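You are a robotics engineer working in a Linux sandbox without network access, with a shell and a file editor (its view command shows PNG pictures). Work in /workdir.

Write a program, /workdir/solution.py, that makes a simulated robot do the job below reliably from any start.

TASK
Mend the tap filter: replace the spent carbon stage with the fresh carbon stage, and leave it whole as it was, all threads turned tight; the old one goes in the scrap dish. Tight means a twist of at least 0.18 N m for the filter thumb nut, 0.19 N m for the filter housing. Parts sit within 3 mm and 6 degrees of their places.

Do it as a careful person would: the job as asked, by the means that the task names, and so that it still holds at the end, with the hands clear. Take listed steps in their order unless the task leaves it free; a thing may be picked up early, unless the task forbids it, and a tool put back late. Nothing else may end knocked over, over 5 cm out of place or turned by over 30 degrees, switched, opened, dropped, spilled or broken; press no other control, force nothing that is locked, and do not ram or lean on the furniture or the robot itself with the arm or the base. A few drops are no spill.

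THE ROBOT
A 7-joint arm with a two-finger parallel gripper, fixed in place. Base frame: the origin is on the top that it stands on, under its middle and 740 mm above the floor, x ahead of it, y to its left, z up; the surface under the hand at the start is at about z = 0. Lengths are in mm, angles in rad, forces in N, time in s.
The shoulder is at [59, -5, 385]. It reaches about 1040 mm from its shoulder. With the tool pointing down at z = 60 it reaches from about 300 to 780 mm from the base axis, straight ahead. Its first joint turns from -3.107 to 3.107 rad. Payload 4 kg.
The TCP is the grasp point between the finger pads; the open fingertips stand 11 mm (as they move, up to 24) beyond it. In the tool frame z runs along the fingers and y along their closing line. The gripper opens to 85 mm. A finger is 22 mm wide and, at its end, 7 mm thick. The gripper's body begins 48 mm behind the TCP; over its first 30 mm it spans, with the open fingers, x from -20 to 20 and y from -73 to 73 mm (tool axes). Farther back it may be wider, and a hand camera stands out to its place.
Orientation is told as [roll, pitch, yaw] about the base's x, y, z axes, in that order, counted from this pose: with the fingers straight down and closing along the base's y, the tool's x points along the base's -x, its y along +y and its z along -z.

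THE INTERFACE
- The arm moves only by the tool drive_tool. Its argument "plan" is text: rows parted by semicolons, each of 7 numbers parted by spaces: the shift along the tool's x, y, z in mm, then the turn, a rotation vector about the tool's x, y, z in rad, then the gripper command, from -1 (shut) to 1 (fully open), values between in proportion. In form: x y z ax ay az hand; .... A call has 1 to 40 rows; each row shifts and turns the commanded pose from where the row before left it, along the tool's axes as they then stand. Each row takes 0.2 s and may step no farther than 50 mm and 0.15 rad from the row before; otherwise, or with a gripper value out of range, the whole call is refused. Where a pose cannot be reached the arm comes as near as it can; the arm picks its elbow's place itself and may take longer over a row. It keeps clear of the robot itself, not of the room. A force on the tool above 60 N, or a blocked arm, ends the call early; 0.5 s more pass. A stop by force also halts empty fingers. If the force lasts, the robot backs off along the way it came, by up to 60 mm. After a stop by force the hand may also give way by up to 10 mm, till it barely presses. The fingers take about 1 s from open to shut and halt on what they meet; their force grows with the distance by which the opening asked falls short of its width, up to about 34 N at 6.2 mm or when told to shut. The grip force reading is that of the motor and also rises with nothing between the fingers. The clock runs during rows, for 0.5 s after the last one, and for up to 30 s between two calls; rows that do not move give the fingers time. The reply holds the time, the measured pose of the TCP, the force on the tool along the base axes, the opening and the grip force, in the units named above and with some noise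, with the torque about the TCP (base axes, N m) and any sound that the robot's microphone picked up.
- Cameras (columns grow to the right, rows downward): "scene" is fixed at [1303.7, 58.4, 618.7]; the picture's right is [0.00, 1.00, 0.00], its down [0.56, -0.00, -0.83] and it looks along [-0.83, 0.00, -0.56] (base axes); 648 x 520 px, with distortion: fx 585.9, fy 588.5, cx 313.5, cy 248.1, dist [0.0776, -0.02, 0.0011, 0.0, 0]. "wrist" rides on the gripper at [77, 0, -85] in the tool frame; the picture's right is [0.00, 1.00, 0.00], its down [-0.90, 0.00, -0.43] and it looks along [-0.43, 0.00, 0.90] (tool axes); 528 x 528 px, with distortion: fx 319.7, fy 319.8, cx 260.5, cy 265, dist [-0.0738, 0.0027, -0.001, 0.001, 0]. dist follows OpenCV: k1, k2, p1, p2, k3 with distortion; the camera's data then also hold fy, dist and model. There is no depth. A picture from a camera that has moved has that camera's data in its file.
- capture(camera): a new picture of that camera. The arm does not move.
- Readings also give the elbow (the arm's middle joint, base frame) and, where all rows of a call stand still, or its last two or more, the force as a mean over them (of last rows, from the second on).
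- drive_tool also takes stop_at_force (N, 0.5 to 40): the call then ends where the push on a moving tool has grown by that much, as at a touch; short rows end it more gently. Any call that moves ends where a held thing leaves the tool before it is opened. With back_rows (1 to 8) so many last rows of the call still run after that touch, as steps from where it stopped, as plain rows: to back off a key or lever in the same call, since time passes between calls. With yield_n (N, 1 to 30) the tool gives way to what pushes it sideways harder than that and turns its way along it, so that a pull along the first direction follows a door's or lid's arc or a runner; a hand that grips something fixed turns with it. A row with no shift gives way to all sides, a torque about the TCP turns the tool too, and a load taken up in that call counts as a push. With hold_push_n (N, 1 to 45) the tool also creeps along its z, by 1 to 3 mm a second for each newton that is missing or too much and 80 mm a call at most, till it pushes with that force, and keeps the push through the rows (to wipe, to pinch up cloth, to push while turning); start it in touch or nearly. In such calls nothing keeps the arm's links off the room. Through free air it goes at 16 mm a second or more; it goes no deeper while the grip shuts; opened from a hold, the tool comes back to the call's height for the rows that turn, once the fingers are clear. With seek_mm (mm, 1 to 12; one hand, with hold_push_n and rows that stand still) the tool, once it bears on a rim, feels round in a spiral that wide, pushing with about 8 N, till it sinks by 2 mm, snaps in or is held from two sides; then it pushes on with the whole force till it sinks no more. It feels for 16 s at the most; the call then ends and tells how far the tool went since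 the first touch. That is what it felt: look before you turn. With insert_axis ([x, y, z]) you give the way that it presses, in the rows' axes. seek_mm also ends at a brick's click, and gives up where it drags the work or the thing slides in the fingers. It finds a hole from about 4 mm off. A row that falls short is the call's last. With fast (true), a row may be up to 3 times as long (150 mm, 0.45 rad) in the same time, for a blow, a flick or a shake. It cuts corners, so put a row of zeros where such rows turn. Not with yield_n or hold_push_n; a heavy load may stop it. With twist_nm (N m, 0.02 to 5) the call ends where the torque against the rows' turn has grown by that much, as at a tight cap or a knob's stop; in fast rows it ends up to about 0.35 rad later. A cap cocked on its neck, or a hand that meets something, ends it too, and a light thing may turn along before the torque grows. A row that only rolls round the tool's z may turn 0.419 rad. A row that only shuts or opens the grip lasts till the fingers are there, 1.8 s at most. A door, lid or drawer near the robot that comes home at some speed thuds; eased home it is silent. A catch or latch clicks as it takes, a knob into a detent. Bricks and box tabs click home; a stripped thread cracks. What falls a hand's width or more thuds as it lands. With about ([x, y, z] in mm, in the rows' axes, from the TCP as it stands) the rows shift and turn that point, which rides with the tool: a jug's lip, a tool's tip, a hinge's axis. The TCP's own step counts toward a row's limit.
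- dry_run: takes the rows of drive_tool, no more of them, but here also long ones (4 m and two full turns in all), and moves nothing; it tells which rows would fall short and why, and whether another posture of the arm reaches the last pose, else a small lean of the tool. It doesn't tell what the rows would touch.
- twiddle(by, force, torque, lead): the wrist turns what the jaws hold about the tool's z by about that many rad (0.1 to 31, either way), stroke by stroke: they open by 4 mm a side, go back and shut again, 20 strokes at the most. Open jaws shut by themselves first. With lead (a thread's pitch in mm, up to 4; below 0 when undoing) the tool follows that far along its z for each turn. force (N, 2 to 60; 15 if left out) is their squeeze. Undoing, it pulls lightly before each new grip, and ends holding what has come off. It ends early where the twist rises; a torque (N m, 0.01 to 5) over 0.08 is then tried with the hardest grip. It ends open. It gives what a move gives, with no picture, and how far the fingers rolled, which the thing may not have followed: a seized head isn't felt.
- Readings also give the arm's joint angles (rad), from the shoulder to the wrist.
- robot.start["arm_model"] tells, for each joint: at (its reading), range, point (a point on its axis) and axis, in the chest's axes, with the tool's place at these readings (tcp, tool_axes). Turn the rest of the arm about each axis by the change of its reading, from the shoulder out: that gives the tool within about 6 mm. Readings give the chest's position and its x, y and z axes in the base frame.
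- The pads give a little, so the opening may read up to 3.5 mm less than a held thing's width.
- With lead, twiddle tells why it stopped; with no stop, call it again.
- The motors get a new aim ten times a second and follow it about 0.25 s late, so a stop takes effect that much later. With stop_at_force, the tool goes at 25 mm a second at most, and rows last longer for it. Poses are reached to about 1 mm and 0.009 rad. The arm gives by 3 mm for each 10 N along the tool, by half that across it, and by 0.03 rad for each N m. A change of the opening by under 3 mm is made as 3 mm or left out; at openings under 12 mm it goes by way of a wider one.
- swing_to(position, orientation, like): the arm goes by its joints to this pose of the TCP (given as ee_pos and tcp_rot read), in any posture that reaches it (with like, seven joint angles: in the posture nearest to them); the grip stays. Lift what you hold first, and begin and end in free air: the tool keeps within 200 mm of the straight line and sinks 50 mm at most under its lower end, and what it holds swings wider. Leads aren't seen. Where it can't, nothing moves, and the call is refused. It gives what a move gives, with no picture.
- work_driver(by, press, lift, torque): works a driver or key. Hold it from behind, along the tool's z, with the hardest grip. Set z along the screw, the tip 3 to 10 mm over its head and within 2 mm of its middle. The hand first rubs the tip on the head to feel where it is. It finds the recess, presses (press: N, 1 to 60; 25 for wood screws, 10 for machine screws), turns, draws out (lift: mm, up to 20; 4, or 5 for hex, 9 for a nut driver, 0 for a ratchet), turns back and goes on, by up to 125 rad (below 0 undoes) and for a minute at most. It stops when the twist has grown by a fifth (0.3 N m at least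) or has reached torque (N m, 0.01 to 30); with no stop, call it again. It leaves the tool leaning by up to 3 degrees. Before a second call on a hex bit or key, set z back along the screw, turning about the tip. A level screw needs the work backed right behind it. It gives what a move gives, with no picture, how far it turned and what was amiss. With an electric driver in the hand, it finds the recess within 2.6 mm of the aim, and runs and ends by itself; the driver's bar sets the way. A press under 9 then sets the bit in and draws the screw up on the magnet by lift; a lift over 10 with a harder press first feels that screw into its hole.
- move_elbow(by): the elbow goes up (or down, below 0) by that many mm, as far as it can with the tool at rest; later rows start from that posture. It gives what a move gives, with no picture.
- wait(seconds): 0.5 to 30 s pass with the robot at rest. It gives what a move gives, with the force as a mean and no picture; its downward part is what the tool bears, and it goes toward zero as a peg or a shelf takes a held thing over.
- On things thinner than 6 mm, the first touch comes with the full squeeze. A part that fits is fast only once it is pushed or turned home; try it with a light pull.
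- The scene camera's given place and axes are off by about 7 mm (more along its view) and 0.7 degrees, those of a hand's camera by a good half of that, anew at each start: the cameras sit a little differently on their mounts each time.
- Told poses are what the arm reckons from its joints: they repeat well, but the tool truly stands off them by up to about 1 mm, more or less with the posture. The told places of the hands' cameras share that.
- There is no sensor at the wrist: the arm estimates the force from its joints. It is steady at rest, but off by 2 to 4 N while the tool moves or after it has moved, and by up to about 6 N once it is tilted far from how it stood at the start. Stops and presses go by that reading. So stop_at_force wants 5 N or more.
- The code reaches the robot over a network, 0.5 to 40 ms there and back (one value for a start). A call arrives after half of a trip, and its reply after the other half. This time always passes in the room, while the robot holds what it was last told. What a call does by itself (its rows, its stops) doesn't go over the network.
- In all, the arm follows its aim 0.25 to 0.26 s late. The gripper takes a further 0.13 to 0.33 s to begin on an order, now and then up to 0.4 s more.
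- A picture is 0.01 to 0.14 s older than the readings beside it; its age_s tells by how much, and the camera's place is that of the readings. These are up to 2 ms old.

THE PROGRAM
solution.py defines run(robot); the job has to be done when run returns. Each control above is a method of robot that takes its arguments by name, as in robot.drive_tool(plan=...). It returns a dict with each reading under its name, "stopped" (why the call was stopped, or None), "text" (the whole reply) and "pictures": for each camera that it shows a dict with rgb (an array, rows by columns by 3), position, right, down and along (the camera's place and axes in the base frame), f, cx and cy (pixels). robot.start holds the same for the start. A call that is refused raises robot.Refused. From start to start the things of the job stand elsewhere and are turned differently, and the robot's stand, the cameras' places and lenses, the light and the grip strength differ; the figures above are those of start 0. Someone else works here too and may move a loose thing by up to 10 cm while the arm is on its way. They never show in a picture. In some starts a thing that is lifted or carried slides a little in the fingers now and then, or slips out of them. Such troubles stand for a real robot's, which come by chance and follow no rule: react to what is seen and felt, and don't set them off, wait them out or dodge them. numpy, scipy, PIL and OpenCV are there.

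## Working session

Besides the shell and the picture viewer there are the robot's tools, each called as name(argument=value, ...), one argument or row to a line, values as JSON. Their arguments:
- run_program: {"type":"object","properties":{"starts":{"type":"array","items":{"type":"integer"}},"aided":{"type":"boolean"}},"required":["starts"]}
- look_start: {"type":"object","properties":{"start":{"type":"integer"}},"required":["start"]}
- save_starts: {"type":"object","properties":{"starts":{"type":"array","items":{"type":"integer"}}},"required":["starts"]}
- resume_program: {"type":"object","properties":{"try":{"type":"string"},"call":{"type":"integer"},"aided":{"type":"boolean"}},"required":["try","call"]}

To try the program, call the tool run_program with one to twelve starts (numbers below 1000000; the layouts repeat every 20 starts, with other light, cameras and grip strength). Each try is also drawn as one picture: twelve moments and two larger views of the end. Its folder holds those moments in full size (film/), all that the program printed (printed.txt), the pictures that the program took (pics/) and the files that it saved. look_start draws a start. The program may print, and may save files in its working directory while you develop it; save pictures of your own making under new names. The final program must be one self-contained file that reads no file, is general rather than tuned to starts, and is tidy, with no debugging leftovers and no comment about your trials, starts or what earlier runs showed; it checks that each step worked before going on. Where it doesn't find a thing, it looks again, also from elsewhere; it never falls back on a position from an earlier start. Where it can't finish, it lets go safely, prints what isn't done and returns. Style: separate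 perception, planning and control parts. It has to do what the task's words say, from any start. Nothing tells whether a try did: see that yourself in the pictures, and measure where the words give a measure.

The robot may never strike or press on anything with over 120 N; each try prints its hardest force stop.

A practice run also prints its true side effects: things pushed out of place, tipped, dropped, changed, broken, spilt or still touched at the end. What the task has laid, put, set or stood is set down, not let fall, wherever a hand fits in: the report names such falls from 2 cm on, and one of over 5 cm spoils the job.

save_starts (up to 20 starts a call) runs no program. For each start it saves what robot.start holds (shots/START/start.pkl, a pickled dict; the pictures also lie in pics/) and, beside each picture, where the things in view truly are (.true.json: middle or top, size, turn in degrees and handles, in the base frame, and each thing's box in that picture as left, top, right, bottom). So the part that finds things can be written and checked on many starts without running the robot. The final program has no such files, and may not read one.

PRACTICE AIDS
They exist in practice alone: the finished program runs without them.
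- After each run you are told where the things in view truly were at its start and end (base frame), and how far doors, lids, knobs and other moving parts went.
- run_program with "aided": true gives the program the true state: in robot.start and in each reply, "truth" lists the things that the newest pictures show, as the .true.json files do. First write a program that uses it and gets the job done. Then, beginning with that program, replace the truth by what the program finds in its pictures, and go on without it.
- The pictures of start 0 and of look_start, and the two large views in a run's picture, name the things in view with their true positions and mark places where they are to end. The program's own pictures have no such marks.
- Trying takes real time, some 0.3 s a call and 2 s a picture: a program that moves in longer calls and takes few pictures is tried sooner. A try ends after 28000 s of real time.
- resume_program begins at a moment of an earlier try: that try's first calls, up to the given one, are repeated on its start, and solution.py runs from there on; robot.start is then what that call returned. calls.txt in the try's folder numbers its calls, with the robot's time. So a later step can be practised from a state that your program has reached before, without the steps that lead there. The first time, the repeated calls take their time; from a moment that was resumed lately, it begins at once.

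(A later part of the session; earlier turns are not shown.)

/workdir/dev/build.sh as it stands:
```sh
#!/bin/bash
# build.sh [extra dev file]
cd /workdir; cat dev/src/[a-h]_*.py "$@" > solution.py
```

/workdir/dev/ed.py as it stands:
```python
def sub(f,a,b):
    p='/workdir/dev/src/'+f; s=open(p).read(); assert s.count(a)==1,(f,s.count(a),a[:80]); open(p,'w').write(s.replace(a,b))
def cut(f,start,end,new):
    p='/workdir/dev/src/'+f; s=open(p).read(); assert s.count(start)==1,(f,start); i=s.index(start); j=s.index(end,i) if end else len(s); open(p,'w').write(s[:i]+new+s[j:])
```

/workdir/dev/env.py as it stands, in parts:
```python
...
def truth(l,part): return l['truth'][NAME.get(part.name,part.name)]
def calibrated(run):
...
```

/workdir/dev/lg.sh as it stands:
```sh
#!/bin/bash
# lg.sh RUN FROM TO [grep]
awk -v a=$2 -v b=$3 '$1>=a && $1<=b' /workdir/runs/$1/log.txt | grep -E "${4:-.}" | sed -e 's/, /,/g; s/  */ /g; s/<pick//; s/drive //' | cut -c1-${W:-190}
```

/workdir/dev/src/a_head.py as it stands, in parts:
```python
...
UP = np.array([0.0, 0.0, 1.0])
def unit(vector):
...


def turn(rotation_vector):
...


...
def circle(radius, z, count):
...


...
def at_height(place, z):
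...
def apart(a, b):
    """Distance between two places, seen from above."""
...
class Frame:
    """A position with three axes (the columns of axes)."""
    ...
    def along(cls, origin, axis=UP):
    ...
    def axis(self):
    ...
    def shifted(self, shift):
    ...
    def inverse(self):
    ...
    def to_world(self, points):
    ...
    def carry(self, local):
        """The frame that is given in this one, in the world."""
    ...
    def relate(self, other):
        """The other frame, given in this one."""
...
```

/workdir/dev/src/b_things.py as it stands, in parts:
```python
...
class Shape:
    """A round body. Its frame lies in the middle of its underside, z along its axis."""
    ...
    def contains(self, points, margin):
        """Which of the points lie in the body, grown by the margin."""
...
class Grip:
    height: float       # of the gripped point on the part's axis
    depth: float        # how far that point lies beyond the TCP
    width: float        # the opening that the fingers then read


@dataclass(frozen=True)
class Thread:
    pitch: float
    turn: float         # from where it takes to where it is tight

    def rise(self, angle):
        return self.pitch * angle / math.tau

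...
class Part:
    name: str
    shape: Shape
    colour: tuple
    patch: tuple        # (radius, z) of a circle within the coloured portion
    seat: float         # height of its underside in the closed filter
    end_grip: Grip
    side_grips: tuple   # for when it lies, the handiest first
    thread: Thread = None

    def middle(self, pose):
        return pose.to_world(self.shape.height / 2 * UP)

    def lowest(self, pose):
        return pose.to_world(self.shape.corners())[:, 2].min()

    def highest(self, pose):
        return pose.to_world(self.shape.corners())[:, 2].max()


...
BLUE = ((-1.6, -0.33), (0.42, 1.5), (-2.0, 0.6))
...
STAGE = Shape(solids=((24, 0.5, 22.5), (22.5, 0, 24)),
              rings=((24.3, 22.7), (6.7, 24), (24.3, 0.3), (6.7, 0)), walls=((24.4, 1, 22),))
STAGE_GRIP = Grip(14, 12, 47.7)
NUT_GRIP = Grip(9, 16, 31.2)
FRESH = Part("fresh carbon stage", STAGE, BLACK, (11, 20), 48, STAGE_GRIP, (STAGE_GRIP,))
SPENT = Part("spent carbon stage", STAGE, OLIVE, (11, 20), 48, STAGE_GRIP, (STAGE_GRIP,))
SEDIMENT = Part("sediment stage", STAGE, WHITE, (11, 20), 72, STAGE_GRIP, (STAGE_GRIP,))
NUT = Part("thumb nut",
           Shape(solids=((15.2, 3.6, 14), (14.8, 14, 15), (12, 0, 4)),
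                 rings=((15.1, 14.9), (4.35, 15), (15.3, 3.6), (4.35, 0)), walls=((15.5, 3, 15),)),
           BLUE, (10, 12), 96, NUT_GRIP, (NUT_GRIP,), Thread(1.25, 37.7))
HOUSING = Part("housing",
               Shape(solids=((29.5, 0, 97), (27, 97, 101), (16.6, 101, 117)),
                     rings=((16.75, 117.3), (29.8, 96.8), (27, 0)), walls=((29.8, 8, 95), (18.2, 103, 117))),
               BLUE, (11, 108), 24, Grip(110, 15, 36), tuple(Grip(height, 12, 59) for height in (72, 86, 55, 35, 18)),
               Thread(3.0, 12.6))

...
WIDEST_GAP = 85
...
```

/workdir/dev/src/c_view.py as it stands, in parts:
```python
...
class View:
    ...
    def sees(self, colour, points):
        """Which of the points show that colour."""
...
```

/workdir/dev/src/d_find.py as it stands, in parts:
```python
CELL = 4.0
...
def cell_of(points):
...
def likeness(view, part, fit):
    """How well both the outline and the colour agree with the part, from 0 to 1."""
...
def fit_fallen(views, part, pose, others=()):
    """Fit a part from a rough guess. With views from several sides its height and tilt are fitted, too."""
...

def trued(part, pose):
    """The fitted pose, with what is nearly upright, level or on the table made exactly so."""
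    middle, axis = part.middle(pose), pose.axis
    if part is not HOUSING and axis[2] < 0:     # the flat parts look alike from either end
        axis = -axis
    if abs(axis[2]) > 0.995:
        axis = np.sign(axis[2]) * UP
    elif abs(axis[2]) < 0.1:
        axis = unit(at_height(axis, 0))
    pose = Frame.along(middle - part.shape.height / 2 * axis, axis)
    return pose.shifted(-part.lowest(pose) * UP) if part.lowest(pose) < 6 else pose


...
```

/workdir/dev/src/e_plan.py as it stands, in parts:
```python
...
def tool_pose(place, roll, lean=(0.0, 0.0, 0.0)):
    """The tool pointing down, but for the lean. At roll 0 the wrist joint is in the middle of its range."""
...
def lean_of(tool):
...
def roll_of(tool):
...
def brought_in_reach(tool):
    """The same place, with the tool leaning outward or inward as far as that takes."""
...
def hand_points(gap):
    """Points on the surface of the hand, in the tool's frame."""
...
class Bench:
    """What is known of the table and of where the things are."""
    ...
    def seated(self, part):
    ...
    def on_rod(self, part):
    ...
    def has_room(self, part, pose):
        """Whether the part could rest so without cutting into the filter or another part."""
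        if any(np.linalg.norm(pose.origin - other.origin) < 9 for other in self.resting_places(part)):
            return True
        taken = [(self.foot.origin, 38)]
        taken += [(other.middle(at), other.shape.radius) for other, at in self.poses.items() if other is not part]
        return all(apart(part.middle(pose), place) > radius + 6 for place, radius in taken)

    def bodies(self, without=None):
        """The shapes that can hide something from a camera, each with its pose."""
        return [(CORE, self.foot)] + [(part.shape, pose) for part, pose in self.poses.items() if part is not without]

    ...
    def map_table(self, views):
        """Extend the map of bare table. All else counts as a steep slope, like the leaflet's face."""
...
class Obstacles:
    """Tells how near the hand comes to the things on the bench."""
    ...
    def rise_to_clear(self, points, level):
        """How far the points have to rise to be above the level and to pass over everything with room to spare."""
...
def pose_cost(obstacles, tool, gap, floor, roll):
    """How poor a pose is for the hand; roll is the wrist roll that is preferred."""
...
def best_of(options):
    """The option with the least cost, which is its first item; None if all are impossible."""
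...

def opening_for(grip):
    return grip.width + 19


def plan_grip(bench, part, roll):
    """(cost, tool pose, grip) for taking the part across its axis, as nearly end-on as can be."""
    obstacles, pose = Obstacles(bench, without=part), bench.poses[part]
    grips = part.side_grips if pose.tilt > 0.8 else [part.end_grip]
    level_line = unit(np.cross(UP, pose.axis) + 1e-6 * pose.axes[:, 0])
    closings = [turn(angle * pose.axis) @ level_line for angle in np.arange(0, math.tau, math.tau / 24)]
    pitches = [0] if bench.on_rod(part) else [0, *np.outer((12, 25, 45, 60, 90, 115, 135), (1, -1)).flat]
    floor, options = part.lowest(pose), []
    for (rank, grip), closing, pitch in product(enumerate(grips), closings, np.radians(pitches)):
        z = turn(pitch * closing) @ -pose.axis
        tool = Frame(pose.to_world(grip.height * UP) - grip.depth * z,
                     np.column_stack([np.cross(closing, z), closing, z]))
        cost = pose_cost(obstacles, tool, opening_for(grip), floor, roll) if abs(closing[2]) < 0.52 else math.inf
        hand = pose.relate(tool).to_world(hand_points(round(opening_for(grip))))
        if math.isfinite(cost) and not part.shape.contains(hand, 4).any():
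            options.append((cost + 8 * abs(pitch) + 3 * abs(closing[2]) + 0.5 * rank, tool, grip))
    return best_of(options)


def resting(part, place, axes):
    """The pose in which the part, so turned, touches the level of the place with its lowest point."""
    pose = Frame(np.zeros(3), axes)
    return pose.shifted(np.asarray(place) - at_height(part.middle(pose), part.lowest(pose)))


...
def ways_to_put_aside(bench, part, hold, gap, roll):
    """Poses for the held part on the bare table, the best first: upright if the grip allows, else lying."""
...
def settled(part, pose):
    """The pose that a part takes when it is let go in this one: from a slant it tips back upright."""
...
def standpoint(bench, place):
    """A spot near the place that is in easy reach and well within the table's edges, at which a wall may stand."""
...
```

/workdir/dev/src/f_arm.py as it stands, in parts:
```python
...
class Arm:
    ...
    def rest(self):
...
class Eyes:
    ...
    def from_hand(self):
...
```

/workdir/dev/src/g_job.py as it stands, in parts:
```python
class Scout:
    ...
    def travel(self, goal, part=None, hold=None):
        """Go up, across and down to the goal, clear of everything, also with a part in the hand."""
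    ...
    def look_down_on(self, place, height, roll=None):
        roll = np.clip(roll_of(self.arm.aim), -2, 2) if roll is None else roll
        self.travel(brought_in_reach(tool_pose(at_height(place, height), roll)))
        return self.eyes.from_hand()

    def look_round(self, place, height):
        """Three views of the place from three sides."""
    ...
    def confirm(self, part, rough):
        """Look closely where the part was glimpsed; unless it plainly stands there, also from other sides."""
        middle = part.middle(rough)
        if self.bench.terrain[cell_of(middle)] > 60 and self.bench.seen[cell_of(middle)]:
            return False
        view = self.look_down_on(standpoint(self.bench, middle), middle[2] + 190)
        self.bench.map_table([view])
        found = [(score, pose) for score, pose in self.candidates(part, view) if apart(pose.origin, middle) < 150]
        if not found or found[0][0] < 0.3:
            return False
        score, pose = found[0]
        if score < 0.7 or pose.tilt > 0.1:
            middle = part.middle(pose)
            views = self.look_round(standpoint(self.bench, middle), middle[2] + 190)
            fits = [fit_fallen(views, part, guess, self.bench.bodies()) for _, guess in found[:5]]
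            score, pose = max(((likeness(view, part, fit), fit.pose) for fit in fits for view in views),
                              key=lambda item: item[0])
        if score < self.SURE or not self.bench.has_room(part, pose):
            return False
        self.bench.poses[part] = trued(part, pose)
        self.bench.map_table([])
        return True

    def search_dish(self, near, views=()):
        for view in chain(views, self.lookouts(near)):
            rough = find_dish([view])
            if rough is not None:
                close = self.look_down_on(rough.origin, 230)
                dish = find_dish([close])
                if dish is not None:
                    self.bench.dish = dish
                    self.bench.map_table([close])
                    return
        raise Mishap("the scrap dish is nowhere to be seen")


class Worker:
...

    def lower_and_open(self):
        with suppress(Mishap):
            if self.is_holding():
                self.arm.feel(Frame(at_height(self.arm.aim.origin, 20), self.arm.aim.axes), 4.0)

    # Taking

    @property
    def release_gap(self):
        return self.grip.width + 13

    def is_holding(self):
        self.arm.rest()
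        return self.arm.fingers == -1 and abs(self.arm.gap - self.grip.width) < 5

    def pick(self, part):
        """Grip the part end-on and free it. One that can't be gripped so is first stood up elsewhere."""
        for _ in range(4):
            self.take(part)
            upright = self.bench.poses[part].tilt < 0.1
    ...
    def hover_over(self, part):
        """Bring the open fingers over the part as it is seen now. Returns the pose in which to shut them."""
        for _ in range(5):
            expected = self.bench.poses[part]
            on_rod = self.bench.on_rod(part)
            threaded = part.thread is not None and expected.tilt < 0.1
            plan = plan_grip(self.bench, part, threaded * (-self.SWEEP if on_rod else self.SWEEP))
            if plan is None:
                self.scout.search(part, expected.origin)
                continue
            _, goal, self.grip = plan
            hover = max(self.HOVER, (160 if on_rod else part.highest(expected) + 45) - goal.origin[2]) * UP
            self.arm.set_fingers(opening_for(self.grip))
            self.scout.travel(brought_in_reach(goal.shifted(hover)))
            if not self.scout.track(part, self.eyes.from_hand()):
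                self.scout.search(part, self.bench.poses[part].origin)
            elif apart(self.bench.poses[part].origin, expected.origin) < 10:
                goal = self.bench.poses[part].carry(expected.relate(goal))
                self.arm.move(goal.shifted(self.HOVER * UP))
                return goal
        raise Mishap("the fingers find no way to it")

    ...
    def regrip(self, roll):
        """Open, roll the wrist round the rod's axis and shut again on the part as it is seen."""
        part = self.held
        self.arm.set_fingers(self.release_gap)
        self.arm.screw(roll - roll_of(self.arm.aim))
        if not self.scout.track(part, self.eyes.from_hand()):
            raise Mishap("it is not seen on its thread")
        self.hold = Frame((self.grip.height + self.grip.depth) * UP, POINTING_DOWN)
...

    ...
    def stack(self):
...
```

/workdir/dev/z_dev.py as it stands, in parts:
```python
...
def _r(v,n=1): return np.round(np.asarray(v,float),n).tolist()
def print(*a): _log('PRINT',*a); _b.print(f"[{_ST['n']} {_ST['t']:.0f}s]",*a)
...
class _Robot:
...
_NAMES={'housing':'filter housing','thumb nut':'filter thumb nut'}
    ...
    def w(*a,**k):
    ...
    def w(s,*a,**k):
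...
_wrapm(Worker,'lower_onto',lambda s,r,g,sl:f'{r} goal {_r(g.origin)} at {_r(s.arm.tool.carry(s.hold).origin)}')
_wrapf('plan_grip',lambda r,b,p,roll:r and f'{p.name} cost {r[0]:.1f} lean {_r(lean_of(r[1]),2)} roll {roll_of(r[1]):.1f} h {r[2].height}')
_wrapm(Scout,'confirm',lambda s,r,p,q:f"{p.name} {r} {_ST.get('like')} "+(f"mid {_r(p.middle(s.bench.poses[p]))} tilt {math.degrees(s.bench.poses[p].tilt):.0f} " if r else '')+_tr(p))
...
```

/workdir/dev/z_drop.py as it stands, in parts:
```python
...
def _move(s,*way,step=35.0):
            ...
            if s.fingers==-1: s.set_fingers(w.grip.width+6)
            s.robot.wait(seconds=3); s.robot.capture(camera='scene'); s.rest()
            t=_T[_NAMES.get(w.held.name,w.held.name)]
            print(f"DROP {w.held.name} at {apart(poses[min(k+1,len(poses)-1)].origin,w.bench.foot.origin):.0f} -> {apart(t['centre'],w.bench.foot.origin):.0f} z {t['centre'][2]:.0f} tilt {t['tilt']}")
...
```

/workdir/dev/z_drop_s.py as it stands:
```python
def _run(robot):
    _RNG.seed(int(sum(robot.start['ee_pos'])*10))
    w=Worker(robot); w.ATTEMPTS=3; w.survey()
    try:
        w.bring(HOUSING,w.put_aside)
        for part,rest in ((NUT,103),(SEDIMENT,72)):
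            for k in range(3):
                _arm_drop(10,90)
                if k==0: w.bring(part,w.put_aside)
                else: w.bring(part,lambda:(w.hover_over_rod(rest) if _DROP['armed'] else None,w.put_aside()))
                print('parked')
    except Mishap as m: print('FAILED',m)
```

View /workdir/dev/o.png

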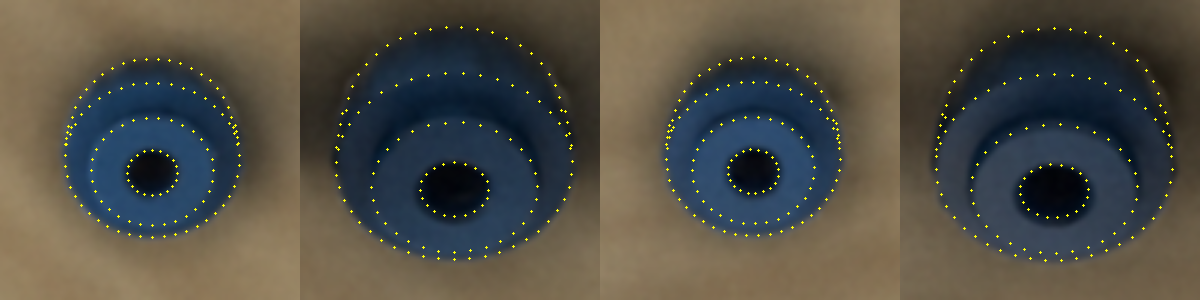

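```bash
cd /workdir && python3 - <<'E'
import sys; sys.path.insert(0,'dev')
from ed import *
sub('b_things.py','''           Shape(solids=((15.2, 3.6, 14), (14.8, 14, 15), (12, 0, 4)),
                 rings=((15.1, 14.9), (4.35, 15), (15.3, 3.6), (4.35, 0)), walls=((15.5, 3, 15),)),
           BLUE, (10, 12), 96, NUT_GRIP, (NUT_GRIP,), Thread(1.25, 37.7))''','''           Shape(solids=((15.2, 3.6, 14), (14.8, 14, 15), (10.8, 0, 4)),
                 rings=((15.1, 14.9), (4.35, 15), (15.3, 3.6), (10.8, 0), (4.35, 0)), walls=((15.5, 3, 15),)),
           BLUE, (10, 12), 96, NUT_GRIP, (NUT_GRIP, Grip(-1.5, 14.5, 31.2)), Thread(1.25, 37.7))''')
sub('b_things.py',"# for when it lies, the handiest first","# for when it has fallen over, the handiest first")
sub('d_find.py','''def trued(part, pose):''','''def tumbled_guesses(views, part, near):
    """Poses at all tilts, about the point near that place around which all the views show the part's colour."""
    across, upward = np.arange(-48, 49, CELL), np.arange(-30, 140, CELL)
    grid = np.stack(np.meshgrid(across, across, upward, indexing="ij"), -1) + at_height(near, 0)
    agreed = np.all([view.sees(part.colour, grid) for view in views], axis=0).astype(float)
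    inner, outer = (ndimage.gaussian_filter(agreed, share * part.shape.radius / CELL, mode="constant")
                    for share in (0.7, 1.4))
    middle = grid[np.unravel_index(np.argmax(inner - outer), agreed.shape)]
    axes = unit(np.vstack([UP, circle(1, 1, 6), circle(1, 0, 10), circle(1, -1, 6), -UP]))
    return [Frame.along(middle - part.shape.height / 2 * axis, axis) for axis in axes]


def trued(part, pose):''')
sub('d_find.py','''    if part is not HOUSING and axis[2] < 0:     # the flat parts look alike from either end''','''    if part.shape is STAGE and axis[2] < 0:     # a stage is alike at both ends''')
sub('e_plan.py',"(12, 25, 45, 60, 90, 115, 135), (1, -1)","(12, 25, 38, 45, 60, 90, 115, 135, 142), (1, -1)")
sub('e_plan.py','''        """Whether the part could rest so without cutting into the filter or another part."""
''','''        """Whether the part could rest so without cutting into the filter or another part."""
''')
sub('e_plan.py','''    def bodies(self, without=None):''','''    def is_on_table(self, place):
        return ndimage.binary_fill_holes(self.table)[cell_of(place)]

    def bodies(self, without=None):''')
sub('g_job.py','''        roll = np.clip(roll_of(self.arm.aim), -2, 2) if roll is None else roll
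        self.travel(brought_in_reach(tool_pose(at_height(place, height), roll)))
        return self.eyes.from_hand()
''','''        """A view from that height, or from higher up where the ground below isn't known to be free."""
        roll = np.clip(roll_of(self.arm.aim), -2, 2) if roll is None else roll
        goal = brought_in_reach(tool_pose(at_height(place, height), roll))
        if self.bench.foot is not None:
            rise = Obstacles(self.bench).rise_to_clear(goal.to_world(hand_points(WIDEST_GAP)), 0)
            goal = brought_in_reach(goal.shifted(max(rise, 0) * UP))
        self.travel(goal)
        return self.eyes.from_hand()
''')
cut('g_job.py','''        score, pose = found[0]
''','''        self.bench.poses[part] = trued''','''        score, pose = found[0]
        if score < 0.7 or pose.tilt > 0.1 or part is NUT:
            score, pose = self.study_fallen(part, [pose for _, pose in found[:5]])
        if score < self.SURE or not self.bench.has_room(part, pose):
            return False
''')
sub('g_job.py','''    def search_dish(self, near, views=()):''','''    def study_fallen(self, part, guesses):
        """(likeness, pose) of the best fit in views from three sides."""
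        middle = part.middle(guesses[0])
        views = self.look_round(standpoint(self.bench, middle), middle[2] + 190)
        self.bench.map_table(views)
        if part is not HOUSING:
            guesses = guesses + tumbled_guesses(views, part, middle)
        fits = [fit_fallen(views, part, guess, self.bench.bodies()) for guess in guesses]
        return max(((likeness(view, part, fit) * self.bench.is_on_table(part.middle(fit.pose)), fit.pose)
                    for fit in fits for view in views), key=lambda item: item[0])

    def search_dish(self, near, views=()):''')
E
cat > dev/t36.py <<'E'
import sys; sys.path.insert(0,'dev')
from env import *
b=Bench(); b.foot=Frame.along([600,-300,0]); b.table[:]=True; b.seen[:]=True
for r in (380,480,600,700):
    pose=Frame.along([60+r,0,15],-UP)
    for k in range(3):
        b.poses={NUT:pose}; t=time.time(); g=plan_grip(b,NUT,0)
        if not g: print(r,'no grip'); break
        hold=g[1].relate(pose); del b.poses[NUT]; p=next(ways_to_put_aside(b,NUT,hold,44,roll_of(g[1])),None)
        if p is None: print(r,'no put'); break
        tl=p.carry(hold.inverse())
        print(r,f'tilt {math.degrees(pose.tilt):.0f} grip',g[2].height,'lean',lean_of(g[1]),f'roll {roll_of(g[1]):.1f} -> tilt {math.degrees(p.tilt):.0f} lean',lean_of(tl),f'roll {roll_of(tl):.1f} {time.time()-t:.1f}s')
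        pose=settled(NUT,p)
        if pose.tilt<0.1: break
E
python3 dev/t36.py
```

```text
380 tilt 180 grip -1.5 lean [-0.66 -0.    0.  ] roll 1.5 -> tilt 90 lean [ 0.7  -0.58  0.  ] roll 1.6 0.6s
380 tilt 90 grip -1.5 lean [-0.7   0.57  0.  ] roll -1.6 -> tilt 90 lean [ 0.7  -0.57  0.  ] roll 1.6 0.6s
380 tilt 90 grip 9 lean [ 0.7  -0.57  0.  ] roll 1.6 -> tilt 26 lean [-0.15  0.15  0.  ] roll 1.5 0.2s
480 tilt 180 grip -1.5 lean [-0.64 -0.17  0.  ] roll 1.8 -> tilt 90 lean [ 0.7  -0.58  0.  ] roll 1.6 0.6s
480 tilt 90 grip -1.5 lean [-0.7   0.57  0.  ] roll -1.6 -> tilt 90 lean [ 0.7  -0.57  0.  ] roll 1.6 0.5s
480 tilt 90 grip 9 lean [ 0.7  -0.57  0.  ] roll 1.6 -> tilt 26 lean [-0.15  0.15  0.  ] roll 1.5 0.2s
600 no put
700 no put
```

```bash
cd /workdir && python3 - <<'E'
import sys; sys.path.insert(0,'dev')
from ed import *
sub('b_things.py','''    end_grip: Grip
    side_grips: tuple   # for when it has fallen over, the handiest first
    thread: Thread = None
''','''    end_grip: Grip
    side_grips: tuple   # for when it lies, the handiest first
    head_grips: tuple = ()      # for when it stands on its head
    thread: Thread = None

    def grips(self, pose):
        return [self.end_grip] if pose.tilt < 0.8 else self.side_grips if pose.tilt < 2.6 else self.head_grips
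''')
sub('b_things.py',"NUT_GRIP, (NUT_GRIP, Grip(-1.5, 14.5, 31.2)), Thread(1.25, 37.7))","NUT_GRIP, (NUT_GRIP,), (Grip(-1.5, 14.5, 31.2),), Thread(1.25, 37.7))")
sub('b_things.py','''NUT_GRIP = Grip(9, 16, 31.2)
''','''NUT_GRIP = Grip(9, 16, 31.2)
BODY_GRIPS = tuple(Grip(height, 12, 59) for height in (72, 86, 55, 35, 18))
''')
sub('b_things.py','''Grip(110, 15, 36), tuple(Grip(height, 12, 59) for height in (72, 86, 55, 35, 18)),
               Thread(3.0, 12.6))''','''Grip(110, 15, 36), BODY_GRIPS, BODY_GRIPS, Thread(3.0, 12.6))''')
sub('b_things.py','''    width: float        # the opening that the fingers then read
''','''    width: float        # the opening that the fingers then read

    @property
    def opening(self):
        return self.width + 19

    @property
    def release_gap(self):
        return self.width + 13
''')
cut('e_plan.py','def opening_for(grip):','def resting(part','''def plan_grip(bench, part, roll):
    """(tool pose, grip) for taking the part across its axis, as nearly end-on as can be; None if there is no way."""
    obstacles, pose = Obstacles(bench, without=part), bench.poses[part]
    level_line = unit(np.cross(UP, pose.axis) + 1e-6 * pose.axes[:, 0])
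    closings = [turn(angle * pose.axis) @ level_line for angle in np.arange(0, math.tau, math.tau / 24)]
    pitches = [0] if bench.on_rod(part) else [0, *np.outer((12, 25, 38, 45, 60, 90, 115, 135, 142), (1, -1)).flat]
    floor, options = part.lowest(pose), []
    for (rank, grip), closing, pitch in product(enumerate(part.grips(pose)), closings, np.radians(pitches)):
        z = turn(pitch * closing) @ -pose.axis
        tool = Frame(pose.to_world(grip.height * UP) - grip.depth * z,
                     np.column_stack([np.cross(closing, z), closing, z]))
        cost = pose_cost(obstacles, tool, grip.opening, floor, roll) if abs(closing[2]) < 0.52 else math.inf
        hand = pose.relate(tool).to_world(hand_points(round(grip.opening)))
        if math.isfinite(cost) and not part.shape.contains(hand, 4).any():
            options.append((cost + 8 * abs(pitch) + 3 * abs(closing[2]) + 0.5 * rank, tool, grip))
    for _, tool, grip in sorted(options, key=lambda option: option[0])[:16]:
        if pose.tilt < 0.1 or any(ways_to_put_aside(bench, part, tool.relate(pose), grip.release_gap, roll)):
            return tool, grip
    return None


''')
s=open('dev/src/g_job.py').read()
s=s.replace('''    @property
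    def release_gap(self):
        return self.grip.width + 13

''','').replace('self.release_gap','self.grip.release_gap').replace('opening_for(self.grip)','self.grip.opening').replace('_, goal, self.grip = plan','goal, self.grip = plan')
open('dev/src/g_job.py','w').write(s)
s=open('dev/z_dev.py').read()
s=s.replace("f'{p.name} cost {r[0]:.1f} lean {_r(lean_of(r[1]),2)} roll {roll_of(r[1]):.1f} h {r[2].height}'","f'{p.name} lean {_r(lean_of(r[0]),2)} roll {roll_of(r[0]):.1f} h {r[1].height}'")
open('dev/z_dev.py','w').write(s)
s=open('dev/t36.py').read().replace("if not g: print(r,'no grip'); break","if not g: print(r,'no grip',time.time()-t); break\n        g=(0,*g)")
open('dev/t36.py','w').write(s)
E
python3 dev/t36.py; awk 'length>120' dev/src/*.py
```

```text
380 tilt 180 grip -1.5 lean [-0.66 -0.    0.  ] roll 1.5 -> tilt 90 lean [ 0.7  -0.58  0.  ] roll 1.6 1.0s
380 tilt 90 grip 9 lean [-0.7   0.57  0.  ] roll -1.6 -> tilt 26 lean [ 0.15 -0.15  0.  ] roll -1.7 0.3s
480 tilt 180 grip -1.5 lean [-0.64 -0.17  0.  ] roll 1.8 -> tilt 90 lean [ 0.7  -0.58  0.  ] roll 1.6 0.9s
480 tilt 90 grip 9 lean [-0.7   0.57  0.  ] roll -1.6 -> tilt 26 lean [ 0.15 -0.15  0.  ] roll -1.7 0.3s
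600 tilt 180 grip -1.5 lean [-0.57 -0.33  0.  ] roll 2.1 -> tilt 90 lean [ 0.7  -0.58  0.  ] roll 1.6 6.1s
600 tilt 90 grip 9 lean [-0.7   0.57  0.  ] roll -1.6 -> tilt 26 lean [ 0.15 -0.15  0.  ] roll -1.7 0.3s
700 tilt 180 grip -1.5 lean [-0.57 -0.33  0.  ] roll 2.1 -> tilt 90 lean [ 0.7  -0.58  0.  ] roll 1.6 6.0s
700 tilt 90 grip 9 lean [-0.7   0.57  0.  ] roll -1.6 -> tilt 26 lean [ 0.15 -0.15  0.  ] roll -1.7 0.3s
```

```bash
cd /workdir && python3 - <<'E'
s=open('dev/z_drop.py').read()
s=s.replace("s.robot.wait(seconds=3); s.robot.capture(camera='scene'); s.rest()","_T.pop(_NAMES.get(w.held.name,w.held.name),None); s.robot.wait(seconds=3); s.robot.capture(camera='scene'); s.robot.capture(camera='wrist'); s.rest()")
s=s.replace("t=_T[_NAMES.get(w.held.name,w.held.name)]","t=_T.get(_NAMES.get(w.held.name,w.held.name)) or dict(centre=[9999,0,-1],tilt=-1)")
open('dev/z_drop.py','w').write(s)
s=open('dev/z_drop_s.py').read()
s=s.replace("print('parked')","print('parked',_T[_NAMES.get(part.name,part.name)]['tilt'])").replace("w.ATTEMPTS=3","w.ATTEMPTS=4")
open('dev/z_drop_s.py','w').write(s)
E
dev/build.sh dev/z_dev.py dev/z_drop.py dev/z_drop_s.py && python3 -c "import solution"
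```

```text
(no output)
```

run_program(
  starts=[100,101,105,108,109,113],
  aided=true,
)

```text
start 100: the program ran to its end; ended at 1040 s after 616 calls; force stops 0; side effects: none; picture: runs/028_start100/film.png
truly, at the start (base frame, mm): filter foot middle [514.0, 173.0, 62.0], turned -48.0 degrees; mineral stage middle [495.0, 160.0, 36.0], turned -48.0 degrees; fresh carbon stage middle [672.0, -2.0, 12.0], turned -101.0 degrees; sediment stage middle [495.0, 160.0, 84.0], turned -48.0 degrees; filter thumb nut middle [495.0, 160.0, 103.0], turned -48.0 degrees; filter housing middle [495.0, 160.0, 83.0], turned -48.0 degrees; spent carbon stage middle [495.0, 160.0, 60.0], turned -48.0 degrees; filter scrap top [758.0, 174.0, 5.0], turned -36.0 degrees; leaflet middle [577.0, 444.0, 133.0], turned 9.0 degrees
truly, at the end (base frame, mm): filter foot middle [515.0, 173.0, 62.0], turned -48.0 degrees; mineral stage middle [495.0, 160.0, 36.0], turned -48.0 degrees; fresh carbon stage middle [672.0, -2.0, 12.0], turned -101.0 degrees; sediment stage middle [495.0, 160.0, 84.0], turned -48.0 degrees; filter thumb nut middle [610.0, 129.0, 8.0], turned -149.0 degrees; filter housing middle [484.0, -5.0, 59.0], turned 11.0 degrees; spent carbon stage middle [495.0, 160.0, 60.0], turned -48.0 degrees; filter scrap top [758.0, 174.0, 5.0], turned -36.0 degrees; scrap dish middle [758.0, 174.0, 13.0], turned -36.0 degrees; leaflet middle [577.0, 444.0, 133.0], turned 9.0 degrees
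[244 368s] DROP thumb nut at 24 -> 131 z 8 tilt 180
[244 368s] Thumb nut: dropped.
[347 515s] parked 0
[367 538s] DROP thumb nut at 52 -> 119 z 8 tilt 180
[367 538s] Thumb nut: dropped.
[460 716s] Thumb nut: the fingers find no way to it.
[537 876s] Thumb nut: the fingers find no way to it.
[614 1034s] Thumb nut: the fingers find no way to it.
[616 1040s] FAILED too many mishaps with the thumb nut

start 101: the program ran to its end; ended at 1083 s after 522 calls; force stops 0; side effects: none; picture: runs/028_start101/film.png
truly, at the start (base frame, mm): filter foot middle [424.0, 214.0, 62.0], turned 66.0 degrees; mineral stage middle [443.0, 201.0, 36.0], turned 66.0 degrees; fresh carbon stage middle [589.0, 288.0, 12.0], turned 10.0 degrees; sediment stage middle [443.0, 201.0, 84.0], turned 66.0 degrees; filter thumb nut middle [443.0, 201.0, 103.0], turned 66.0 degrees; filter housing middle [443.0, 201.0, 83.0], turned 66.0 degrees; spent carbon stage middle [443.0, 201.0, 60.0], turned 66.0 degrees; filter scrap top [642.0, 446.0, 5.0], turned 40.0 degrees
truly, at the end (base frame, mm): filter foot middle [424.0, 214.0, 62.0], turned 66.0 degrees; mineral stage middle [443.0, 201.0, 36.0], turned 66.0 degrees; fresh carbon stage middle [589.0, 288.0, 12.0], turned 10.0 degrees; sediment stage middle [443.0, 201.0, 84.0], turned 66.0 degrees; filter thumb nut middle [449.0, 459.0, 8.0], turned 12.0 degrees; filter housing middle [599.0, 151.0, 59.0], turned 80.0 degrees; spent carbon stage middle [443.0, 201.0, 60.0], turned 66.0 degrees; filter scrap top [642.0, 446.0, 5.0], turned 40.0 degrees; leaflet middle [346.0, 561.0, 133.0], turned 27.0 degrees; scrap dish middle [642.0, 446.0, 13.0], turned 40.0 degrees
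[258 367s] DROP thumb nut at 22 -> 258 z 8 tilt 180
[258 367s] Thumb nut: dropped.
[366 640s] Thumb nut: the fingers find no way to it.
[443 866s] Thumb nut: the fingers find no way to it.
[520 1078s] Thumb nut: the fingers find no way to it.
[522 1083s] FAILED too many mishaps with the thumb nut

start 105: the program ran to its end; ended at 1058 s after 636 calls; force stops 0; side effects: none; picture: runs/028_start105/film.png
truly, at the start (base frame, mm): filter foot middle [416.0, 183.0, 62.0], turned -175.0 degrees; mineral stage middle [417.0, 205.0, 36.0], turned -175.0 degrees; fresh carbon stage middle [268.0, 337.0, 12.0], turned 63.0 degrees; sediment stage middle [417.0, 205.0, 84.0], turned -175.0 degrees; filter housing middle [417.0, 205.0, 83.0], turned -175.0 degrees; spent carbon stage middle [417.0, 205.0, 60.0], turned -175.0 degrees; filter scrap top [189.0, 194.0, 5.0], turned -180.0 degrees; leaflet middle [381.0, -86.0, 133.0], turned -168.0 degrees
truly, at the end (base frame, mm): filter foot middle [415.0, 183.0, 62.0], turned -175.0 degrees; mineral stage middle [417.0, 206.0, 36.0], turned -175.0 degrees; fresh carbon stage middle [268.0, 337.0, 12.0], turned 63.0 degrees; sediment stage middle [417.0, 206.0, 84.0], turned -175.0 degrees; filter thumb nut middle [1125.0, -3.0, 6.0], turned -149.0 degrees; filter housing middle [388.0, 367.0, 59.0], turned -85.0 degrees; spent carbon stage middle [417.0, 206.0, 60.0], turned -175.0 degrees; filter scrap top [189.0, 194.0, 5.0], turned -180.0 degrees; scrap dish middle [189.0, 194.0, 13.0], turned -180.0 degrees; leaflet middle [381.0, -86.0, 133.0], turned -168.0 degrees
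[258 378s] DROP thumb nut at 38 -> 738 z 6 tilt 30
[258 378s] Thumb nut: dropped.
[383 596s] Thumb nut: the thumb nut is nowhere to be seen.
[522 845s] Thumb nut: the thumb nut is nowhere to be seen.
[634 1053s] Thumb nut: the thumb nut is nowhere to be seen.
[636 1058s] FAILED too many mishaps with the thumb nut

start 108: the program ran to its end; ended at 1146 s after 698 calls; force stops 0; side effects: filter nut on the floor; picture: runs/028_start108/film.png
truly, at the start (base frame, mm): filter foot middle [667.0, -272.0, 62.0], turned 63.0 degrees; mineral stage middle [686.0, -286.0, 36.0], turned 63.0 degrees; fresh carbon stage middle [505.0, -161.0, 12.0], turned -39.0 degrees; sediment stage middle [686.0, -286.0, 84.0], turned 63.0 degrees; filter thumb nut middle [686.0, -286.0, 103.0], turned 63.0 degrees; filter housing middle [686.0, -286.0, 83.0], turned 63.0 degrees; spent carbon stage middle [686.0, -286.0, 60.0], turned 63.0 degrees; filter scrap top [495.0, -17.0, 5.0], turned -145.0 degrees; leaflet middle [279.0, -300.0, 133.0], turned 152.0 degrees
truly, at the end (base frame, mm): filter foot middle [668.0, -274.0, 62.0], turned 64.0 degrees; mineral stage middle [686.0, -287.0, 36.0], turned 64.0 degrees; fresh carbon stage middle [505.0, -161.0, 12.0], turned -39.0 degrees; sediment stage middle [686.0, -287.0, 84.0], turned 64.0 degrees; filter thumb nut middle [1214.0, 1095.0, -732.0], turned 6.0 degrees; filter housing middle [629.0, -112.0, 59.0], turned -153.0 degrees; spent carbon stage middle [686.0, -287.0, 60.0], turned 64.0 degrees; filter scrap top [495.0, -17.0, 5.0], turned -145.0 degrees; scrap dish middle [495.0, -17.0, 13.0], turned -145.0 degrees; leaflet middle [279.0, -300.0, 133.0], turned 152.0 degrees
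[274 393s] DROP thumb nut at 72 -> 1345 z -724 tilt 90
[274 393s] Thumb nut: dropped.
[410 635s] Thumb nut: the thumb nut is nowhere to be seen.
[557 896s] Thumb nut: the thumb nut is nowhere to be seen.
[696 1140s] Thumb nut: the thumb nut is nowhere to be seen.
[698 1146s] FAILED too many mishaps with the thumb nut

start 109: the program ran to its end; ended at 1437 s after 827 calls; force stops 0; side effects: none; picture: runs/028_start109/film.png
truly, at the start (base frame, mm): filter foot middle [605.0, -190.0, 62.0], turned 141.0 degrees; mineral stage middle [622.0, -175.0, 36.0], turned 141.0 degrees; fresh carbon stage middle [401.0, -236.0, 12.0], turned -51.0 degrees; sediment stage middle [622.0, -175.0, 84.0], turned 141.0 degrees; filter thumb nut middle [622.0, -175.0, 103.0], turned 141.0 degrees; filter housing middle [622.0, -175.0, 83.0], turned 141.0 degrees; spent carbon stage middle [622.0, -175.0, 60.0], turned 141.0 degrees; filter scrap top [345.0, -121.0, 5.0], turned 144.0 degrees; leaflet middle [289.0, -442.0, 133.0], turned 117.0 degrees; scrap dish middle [345.0, -121.0, 13.0], turned 144.0 degrees
truly, at the end (base frame, mm): filter foot middle [605.0, -190.0, 62.0], turned 141.0 degrees; mineral stage middle [623.0, -175.0, 36.0], turned 141.0 degrees; fresh carbon stage middle [401.0, -236.0, 12.0], turned -51.0 degrees; sediment stage middle [623.0, -175.0, 84.0], turned 141.0 degrees; filter thumb nut middle [596.0, -208.0, 41.0], turned -20.0 degrees; filter housing middle [528.0, -40.0, 59.0], turned -145.0 degrees; spent carbon stage middle [623.0, -175.0, 60.0], turned 141.0 degrees; filter scrap top [345.0, -121.0, 5.0], turned 144.0 degrees; scrap dish middle [345.0, -121.0, 13.0], turned 144.0 degrees
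[247 367s] DROP thumb nut at 40 -> 43 z 41 tilt 105
[247 367s] Thumb nut: dropped.
[451 748s] Thumb nut: the thumb nut is nowhere to be seen.
[627 1073s] Thumb nut: the thumb nut is nowhere to be seen.
[825 1432s] Thumb nut: the thumb nut is nowhere to be seen.
[827 1437s] FAILED too many mishaps with the thumb nut

start 113: the program ran to its end; ended at 749 s after 507 calls; force stops 0; side effects: none; picture: runs/028_start113/film.png
truly, at the start (base frame, mm): filter foot middle [356.0, 336.0, 62.0], turned 86.0 degrees; mineral stage middle [378.0, 331.0, 36.0], turned 86.0 degrees; fresh carbon stage middle [548.0, 445.0, 12.0], turned -3.0 degrees; sediment stage middle [378.0, 331.0, 84.0], turned 86.0 degrees; filter housing middle [378.0, 331.0, 83.0], turned 86.0 degrees; spent carbon stage middle [378.0, 331.0, 60.0], turned 86.0 degrees; filter scrap top [531.0, 613.0, 5.0], turned 11.0 degrees
truly, at the end (base frame, mm): filter foot middle [355.0, 335.0, 62.0], turned 87.0 degrees; mineral stage middle [377.0, 331.0, 36.0], turned 87.0 degrees; fresh carbon stage middle [548.0, 445.0, 12.0], turned -3.0 degrees; sediment stage middle [377.0, 331.0, 84.0], turned 87.0 degrees; filter thumb nut middle [459.0, 566.0, 8.0], turned -25.0 degrees; filter housing middle [543.0, 320.0, 59.0], turned -94.0 degrees; spent carbon stage middle [377.0, 331.0, 60.0], turned 87.0 degrees; filter scrap top [531.0, 613.0, 5.0], turned 11.0 degrees; scrap dish middle [531.0, 613.0, 13.0], turned 11.0 degrees; leaflet middle [309.0, 763.0, 133.0], turned 28.0 degrees
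[258 369s] DROP thumb nut at 25 -> 249 z 8 tilt 180
[258 369s] Thumb nut: dropped.
[351 508s] Thumb nut: the fingers find no way to it.
[428 625s] Thumb nut: the fingers find no way to it.
[505 742s] Thumb nut: the fingers find no way to it.
[507 749s] FAILED too many mishaps with the thumb nut
```

```bash
cd /workdir && W=200 dev/lg.sh 028_start100 244 420 'confirm |plan_grip|take |lower_onto |PRINT' | grep -v feel | head -20;  W=200 dev/lg.sh 028_start101 258 300 'confirm |plan_grip' | head -4; W=200 dev/lg.sh 028_start113 258 300 'confirm |plan_grip' | head -4;  W=200 dev/lg.sh 028_start109 247 300 'confirm |plan_grip' | head -4
```

```text
 244 367.7 PRINT DROP thumb nut at 24 -> 131 z 8 tilt 180
 244 367.7 PRINT Thumb nut: dropped.
 262 391.3 confirm thumb nut True (0.88,0.88) mid [580.5,62.2,7.5] tilt 180 T [581.0,62.0,8.0] tilt 180 yaw 57.0
 262 391.3 plan_grip thumb nut lean [0.64,0.17,0.0] roll -1.4 h -1.5
 263 398.2 set_fingers<hover_over<take p [579.6,63.7,197.4] r [-0.006,0.0,1.264] F [0.6,-0.1,-0.1] tq -0.25 g 50.7 j [0.5,-1.6] 
 270 408.8 set_fingers<shut_fingers<take p [583.1,51.8,28.1] r [-0.003,-0.658,1.836] F [-0.3,0.8,-1.0] tq -0.15 g 32.0 j [0.1,-0.6] 
 273 410.8 take [0.8,-0.2,15.9] ax [0.612,0.002,0.791]
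 280 425.0 lower_onto True goal [641.2,84.6,15.1] at [641.8,84.0,17.5]
 284 428.9 plan_grip thumb nut lean [-0.52,-0.02,0.0] roll 1.4 h 9
 285 430.2 set_fingers<hover_over<take p [643.2,71.0,76.5] r [0.023,0.913,-1.393] F [-0.8,0.5,-3.4] tq -0.25 g 50.3 j [-0.7,2.1] 
 293 442.2 set_fingers<shut_fingers<take p [631.9,98.6,28.1] r [-0.002,-0.522,-1.442] F [0.7,-1.5,0.6] tq -0.07 g 31.6 j [0.0,0.9] 
 296 444.3 take [-9.5,-1.1,20.4] ax [0.865,0.064,-0.498]
 303 454.0 lower_onto True goal [639.5,88.8,4.7] at [639.7,88.8,7.7]
 323 479.4 confirm thumb nut True (0.64,0.64) mid [640.8,84.2,7.5] tilt 0 T [641.0,84.0,8.0] tilt 0 yaw 105.0
 323 479.4 plan_grip thumb nut lean [0.0,0.0,0.0] roll 1.4 h 9
 324 485.5 set_fingers<hover_over<take p [640.3,83.6,197.8] r [0.0,-0.006,1.286] F [1.5,-0.2,-1.8] tq -0.13 g 50.3 j [0.4,-1.8] 
 331 498.6 wait rest<from_hand<take p [640.3,83.1,25.8] r [-0.002,0.0,-1.569] F [1.3,0.0,0.1] tq -0.02 g 50.3 j [-0.4,1.1] 
 333 500.2 set_fingers<shut_fingers<take p [640.3,83.1,25.8] r [-0.002,0.0,-1.569] F [1.2,0.0,0.2] tq -0.03 g 32.0 j [-0.4,1.1] 
 336 502.3 take [1.2,-0.2,25.8] ax [0.0,-0.002,-1.0]
 343 511.1 lower_onto True goal [640.0,92.0,0.0] at [640.7,91.7,-0.1]
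 276 391.3 confirm thumb nut False (0.49,0.49) T [449.0,459.0,8.0] tilt 180 yaw 12.0
 289 412.6 confirm thumb nut True (0.88,0.88) mid [448.5,459.0,7.5] tilt 180 T [449.0,459.0,8.0] tilt 180 yaw 12.0
 289 412.6 plan_grip None
 276 393.7 confirm thumb nut True (0.86,0.86) mid [458.8,566.0,7.5] tilt 180 T [459.0,566.0,8.0] tilt 180 yaw -25.0
 276 393.7 plan_grip None
 291 416.2 confirm thumb nut True (0.87,0.87) mid [458.9,565.8,7.5] tilt 180 T [459.0,566.0,8.0] tilt 180 yaw -25.0
 291 416.2 plan_grip None
 265 389.9 confirm thumb nut False (0.52,0.52) T [596.0,-208.0,41.0] tilt 105 yaw -20.0
 278 413.0 confirm thumb nut False (0.48,0.48) T [596.0,-208.0,41.0] tilt 105 yaw -20.0
 290 434.3 confirm thumb nut False (0.45,0.45) T [596.0,-208.0,41.0] tilt 105 yaw -20.0
```

```bash
cd /workdir && python3 - <<'E'
import sys; sys.path.insert(0,'dev')
from ed import *
cut('e_plan.py','def plan_grip(bench','def resting(part','''def grip_pose(pose, grip, closing, pitch):
    """The tool's pose on a part: the fingers close along that line and stand at that pitch to the part's axis."""
    z = turn(pitch * closing) @ -pose.axis
    return Frame(pose.to_world(grip.height * UP) - grip.depth * z, np.column_stack([np.cross(closing, z), closing, z]))


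def plan_grip(bench, part, roll):
    """(tool pose, grip) for taking the part as nearly end-on as can be, such that it can be put down again."""
    obstacles, pose = Obstacles(bench, without=part), bench.poses[part]
    level_line = unit(np.cross(UP, pose.axis) + 1e-6 * pose.axes[:, 0])
    closings = [turn(angle * pose.axis) @ level_line for angle in np.arange(0, math.tau, math.tau / 24)]
    pitches = [0] if bench.on_rod(part) else [0, *np.outer((12, 25, 38, 45, 60, 90, 115, 135, 142), (1, -1)).flat]
    floor, options = part.lowest(pose), []
    for (rank, grip), pitch in product(enumerate(part.grips(pose)), np.radians(pitches)):
        tools = [grip_pose(pose, grip, closing, pitch) for closing in closings if abs(closing[2]) < 0.52]
        best = best_of((pose_cost(obstacles, tool, grip.opening, floor, roll) + 3 * abs(tool.axes[2, 1]), tool)
                       for tool in tools)
        if best and not part.shape.contains(pose.relate(best[1]).to_world(hand_points(round(grip.opening))), 4).any():
            options.append((best[0] + 8 * abs(pitch) + 0.5 * rank, best[1], grip))
    for _, tool, grip in sorted(options, key=lambda option: option[0]):
        if pose.tilt < 0.1 or any(ways_to_put_aside(bench, part, tool.relate(pose), grip.release_gap, roll)):
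            return tool, grip
    return None


''')
sub('e_plan.py',"taken = [(self.foot.origin, 38)]","taken = [(self.foot.origin, 30)]")
E
python3 dev/t36.py; awk 'length>120' dev/src/*.py
cat > dev/t37.py <<'E'
import sys; sys.path.insert(0,'dev')
from env import *
for run,part,tri in (('runs/028_start109',NUT,None),):
    L,V,foot=calibrated(run); b=Bench(); b.foot=foot; b.poses={p:b.seated(p) for p in (SPENT,SEDIMENT)}
    idx=[i for i,l in enumerate(L) if 248<=l['n']<=330 and 'look_round' in l['who']]
    for j in range(0,len(idx)-2,3):
        tri=idx[j:j+3]; views=[V(i) for i in tri]; T=truth(L[tri[-1]],part)
        fits=sorted([fit_fallen(views,part,g,b.bodies()) for g in tumbled_guesses(views,part,L[tri[0]]['p'])],key=lambda f:-f.support)
        print(tri,L[tri[0]]['p'],T['centre'],T['tilt'],[(round(f.support,2),part.middle(f.pose).round(),round(math.degrees(f.pose.tilt))) for f in fits[:2]])
E
python3 dev/t37.py
```

```text
380 tilt 180 grip -1.5 lean [-0.66 -0.    0.  ] roll 1.5 -> tilt 90 lean [ 0.7  -0.58  0.  ] roll 1.6 0.9s
380 tilt 90 grip 9 lean [-0.7   0.57  0.  ] roll -1.6 -> tilt 26 lean [ 0.15 -0.15  0.  ] roll -1.7 0.3s
480 tilt 180 grip -1.5 lean [-0.64 -0.17  0.  ] roll 1.8 -> tilt 90 lean [ 0.7  -0.58  0.  ] roll 1.6 0.9s
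480 tilt 90 grip 9 lean [-0.7   0.57  0.  ] roll -1.6 -> tilt 26 lean [ 0.15 -0.15  0.  ] roll -1.7 0.3s
600 tilt 180 grip -1.5 lean [-0.57 -0.33  0.  ] roll 2.1 -> tilt 90 lean [ 0.7  -0.58  0.  ] roll 1.6 2.1s
600 tilt 90 grip 9 lean [-0.7   0.57  0.  ] roll -1.6 -> tilt 26 lean [ 0.15 -0.15  0.  ] roll -1.7 0.3s
700 tilt 180 grip -1.5 lean [-0.57 -0.33  0.  ] roll 2.1 -> tilt 90 lean [ 0.7  -0.58  0.  ] roll 1.6 2.1s
700 tilt 90 grip 9 lean [-0.7   0.57  0.  ] roll -1.6 -> tilt 26 lean [ 0.15 -0.15  0.  ] roll -1.7 0.3s
[38, 39, 40] [588.1, -219.8, 204.4] [596.0, -208.0, 41.0] 105 [(0.84, array([ 596., -208.,   41.]), 106), (0.57, array([ 596., -209.,   39.]), 29)]
[43, 44, 45] [607.8, -216.0, 204.9] [596.0, -208.0, 41.0] 105 [(0.86, array([ 596., -208.,   40.]), 105), (0.73, array([ 594., -210.,   39.]), 72)]
[47, 48, 49] [596.0, -224.0, 204.6] [596.0, -208.0, 41.0] 105 [(0.58, array([ 596., -208.,   44.]), 65), (0.54, array([ 597., -208.,   36.]), 161)]
[53, 54, 55] [517.0, -84.3, 206.2] [596.0, -208.0, 41.0] 105 [(0.42, array([533., -52.,  97.]), 42), (0.34, array([528., -55., 101.]), 50)]
[58, 59, 60] [572.4, -32.2, 206.0] [596.0, -208.0, 41.0] 105 [(0.4, array([544., -41., 101.]), 57), (0.37, array([544., -40., 101.]), 64)]
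```

```bash
cd /workdir && cat > dev/t38.py <<'E'
import sys; sys.path.insert(0,'dev')
from env import *
for run in ('runs/028_start100','runs/028_start101','runs/028_start113','runs/027_start100','runs/027_start105','runs/027_start108'):
    L,V,foot=calibrated(run); b=Bench(); b.foot=foot; b.poses={p:b.seated(p) for p in (SPENT,SEDIMENT)}
    idx=[i for i,l in enumerate(L) if 240<=l['n'] and 'look_round' in l['who']]; seen=[]
    for j in range(0,len(idx)-2,3):
        tri=idx[j:j+3]; T=truth(L[tri[-1]],NUT)
        if apart(T['centre'],L[tri[0]]['p'])>40 or seen.count(T['centre'])>=2 or 15<T['tilt']<165 or tri[2]-tri[0]!=2: continue
        seen.append(T['centre']); views=[V(i) for i in tri]
        fits=[fit_fallen(views,NUT,g,b.bodies()) for g in tumbled_guesses(views,NUT,L[tri[0]]['p'])]
        best=lambda lo,hi:round(max([f.support for f in fits if lo<=f.pose.tilt<=hi],default=0),2)
        print(run[5:],tri[0],T['centre'],T['tilt'],'up',best(0,.5),'side',best(.5,2.6),'down',best(2.6,4))
E
python3 dev/t38.py
```

```text
028_start100 38 [581.0, 62.0, 8.0] 180 up 0.84 side 0.5 down 0.88
028_start100 51 [641.0, 84.0, 8.0] 0 up 0.95 side 0.47 down 0.66
028_start100 66 [610.0, 129.0, 8.0] 180 up 0.84 side 0.58 down 0.9
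028_start100 71 [610.0, 129.0, 8.0] 180 up 0.83 side 0.52 down 0.87
028_start113 39 [459.0, 566.0, 8.0] 180 up 0.81 side 0.65 down 0.87
028_start113 44 [459.0, 566.0, 8.0] 180 up 0.83 side 0.66 down 0.88
027_start100 53 [545.0, 158.0, 32.0] 0 up 0.87 side 0.46 down 0.58
027_start100 72 [545.0, 158.0, 32.0] 0 up 0.87 side 0.48 down 0.59
027_start105 37 [469.0, 217.0, 32.0] 180 up 0.83 side 0.53 down 0.9
027_start105 62 [463.0, 214.0, 33.0] 10 up 0.86 side 0.46 down 0.6
027_start105 71 [463.0, 214.0, 33.0] 10 up 0.83 side 0.45 down 0.57
```

```bash
cd /workdir && dev/build.sh dev/z_dev.py && python3 -c "import solution"
```

```text
(no output)
```

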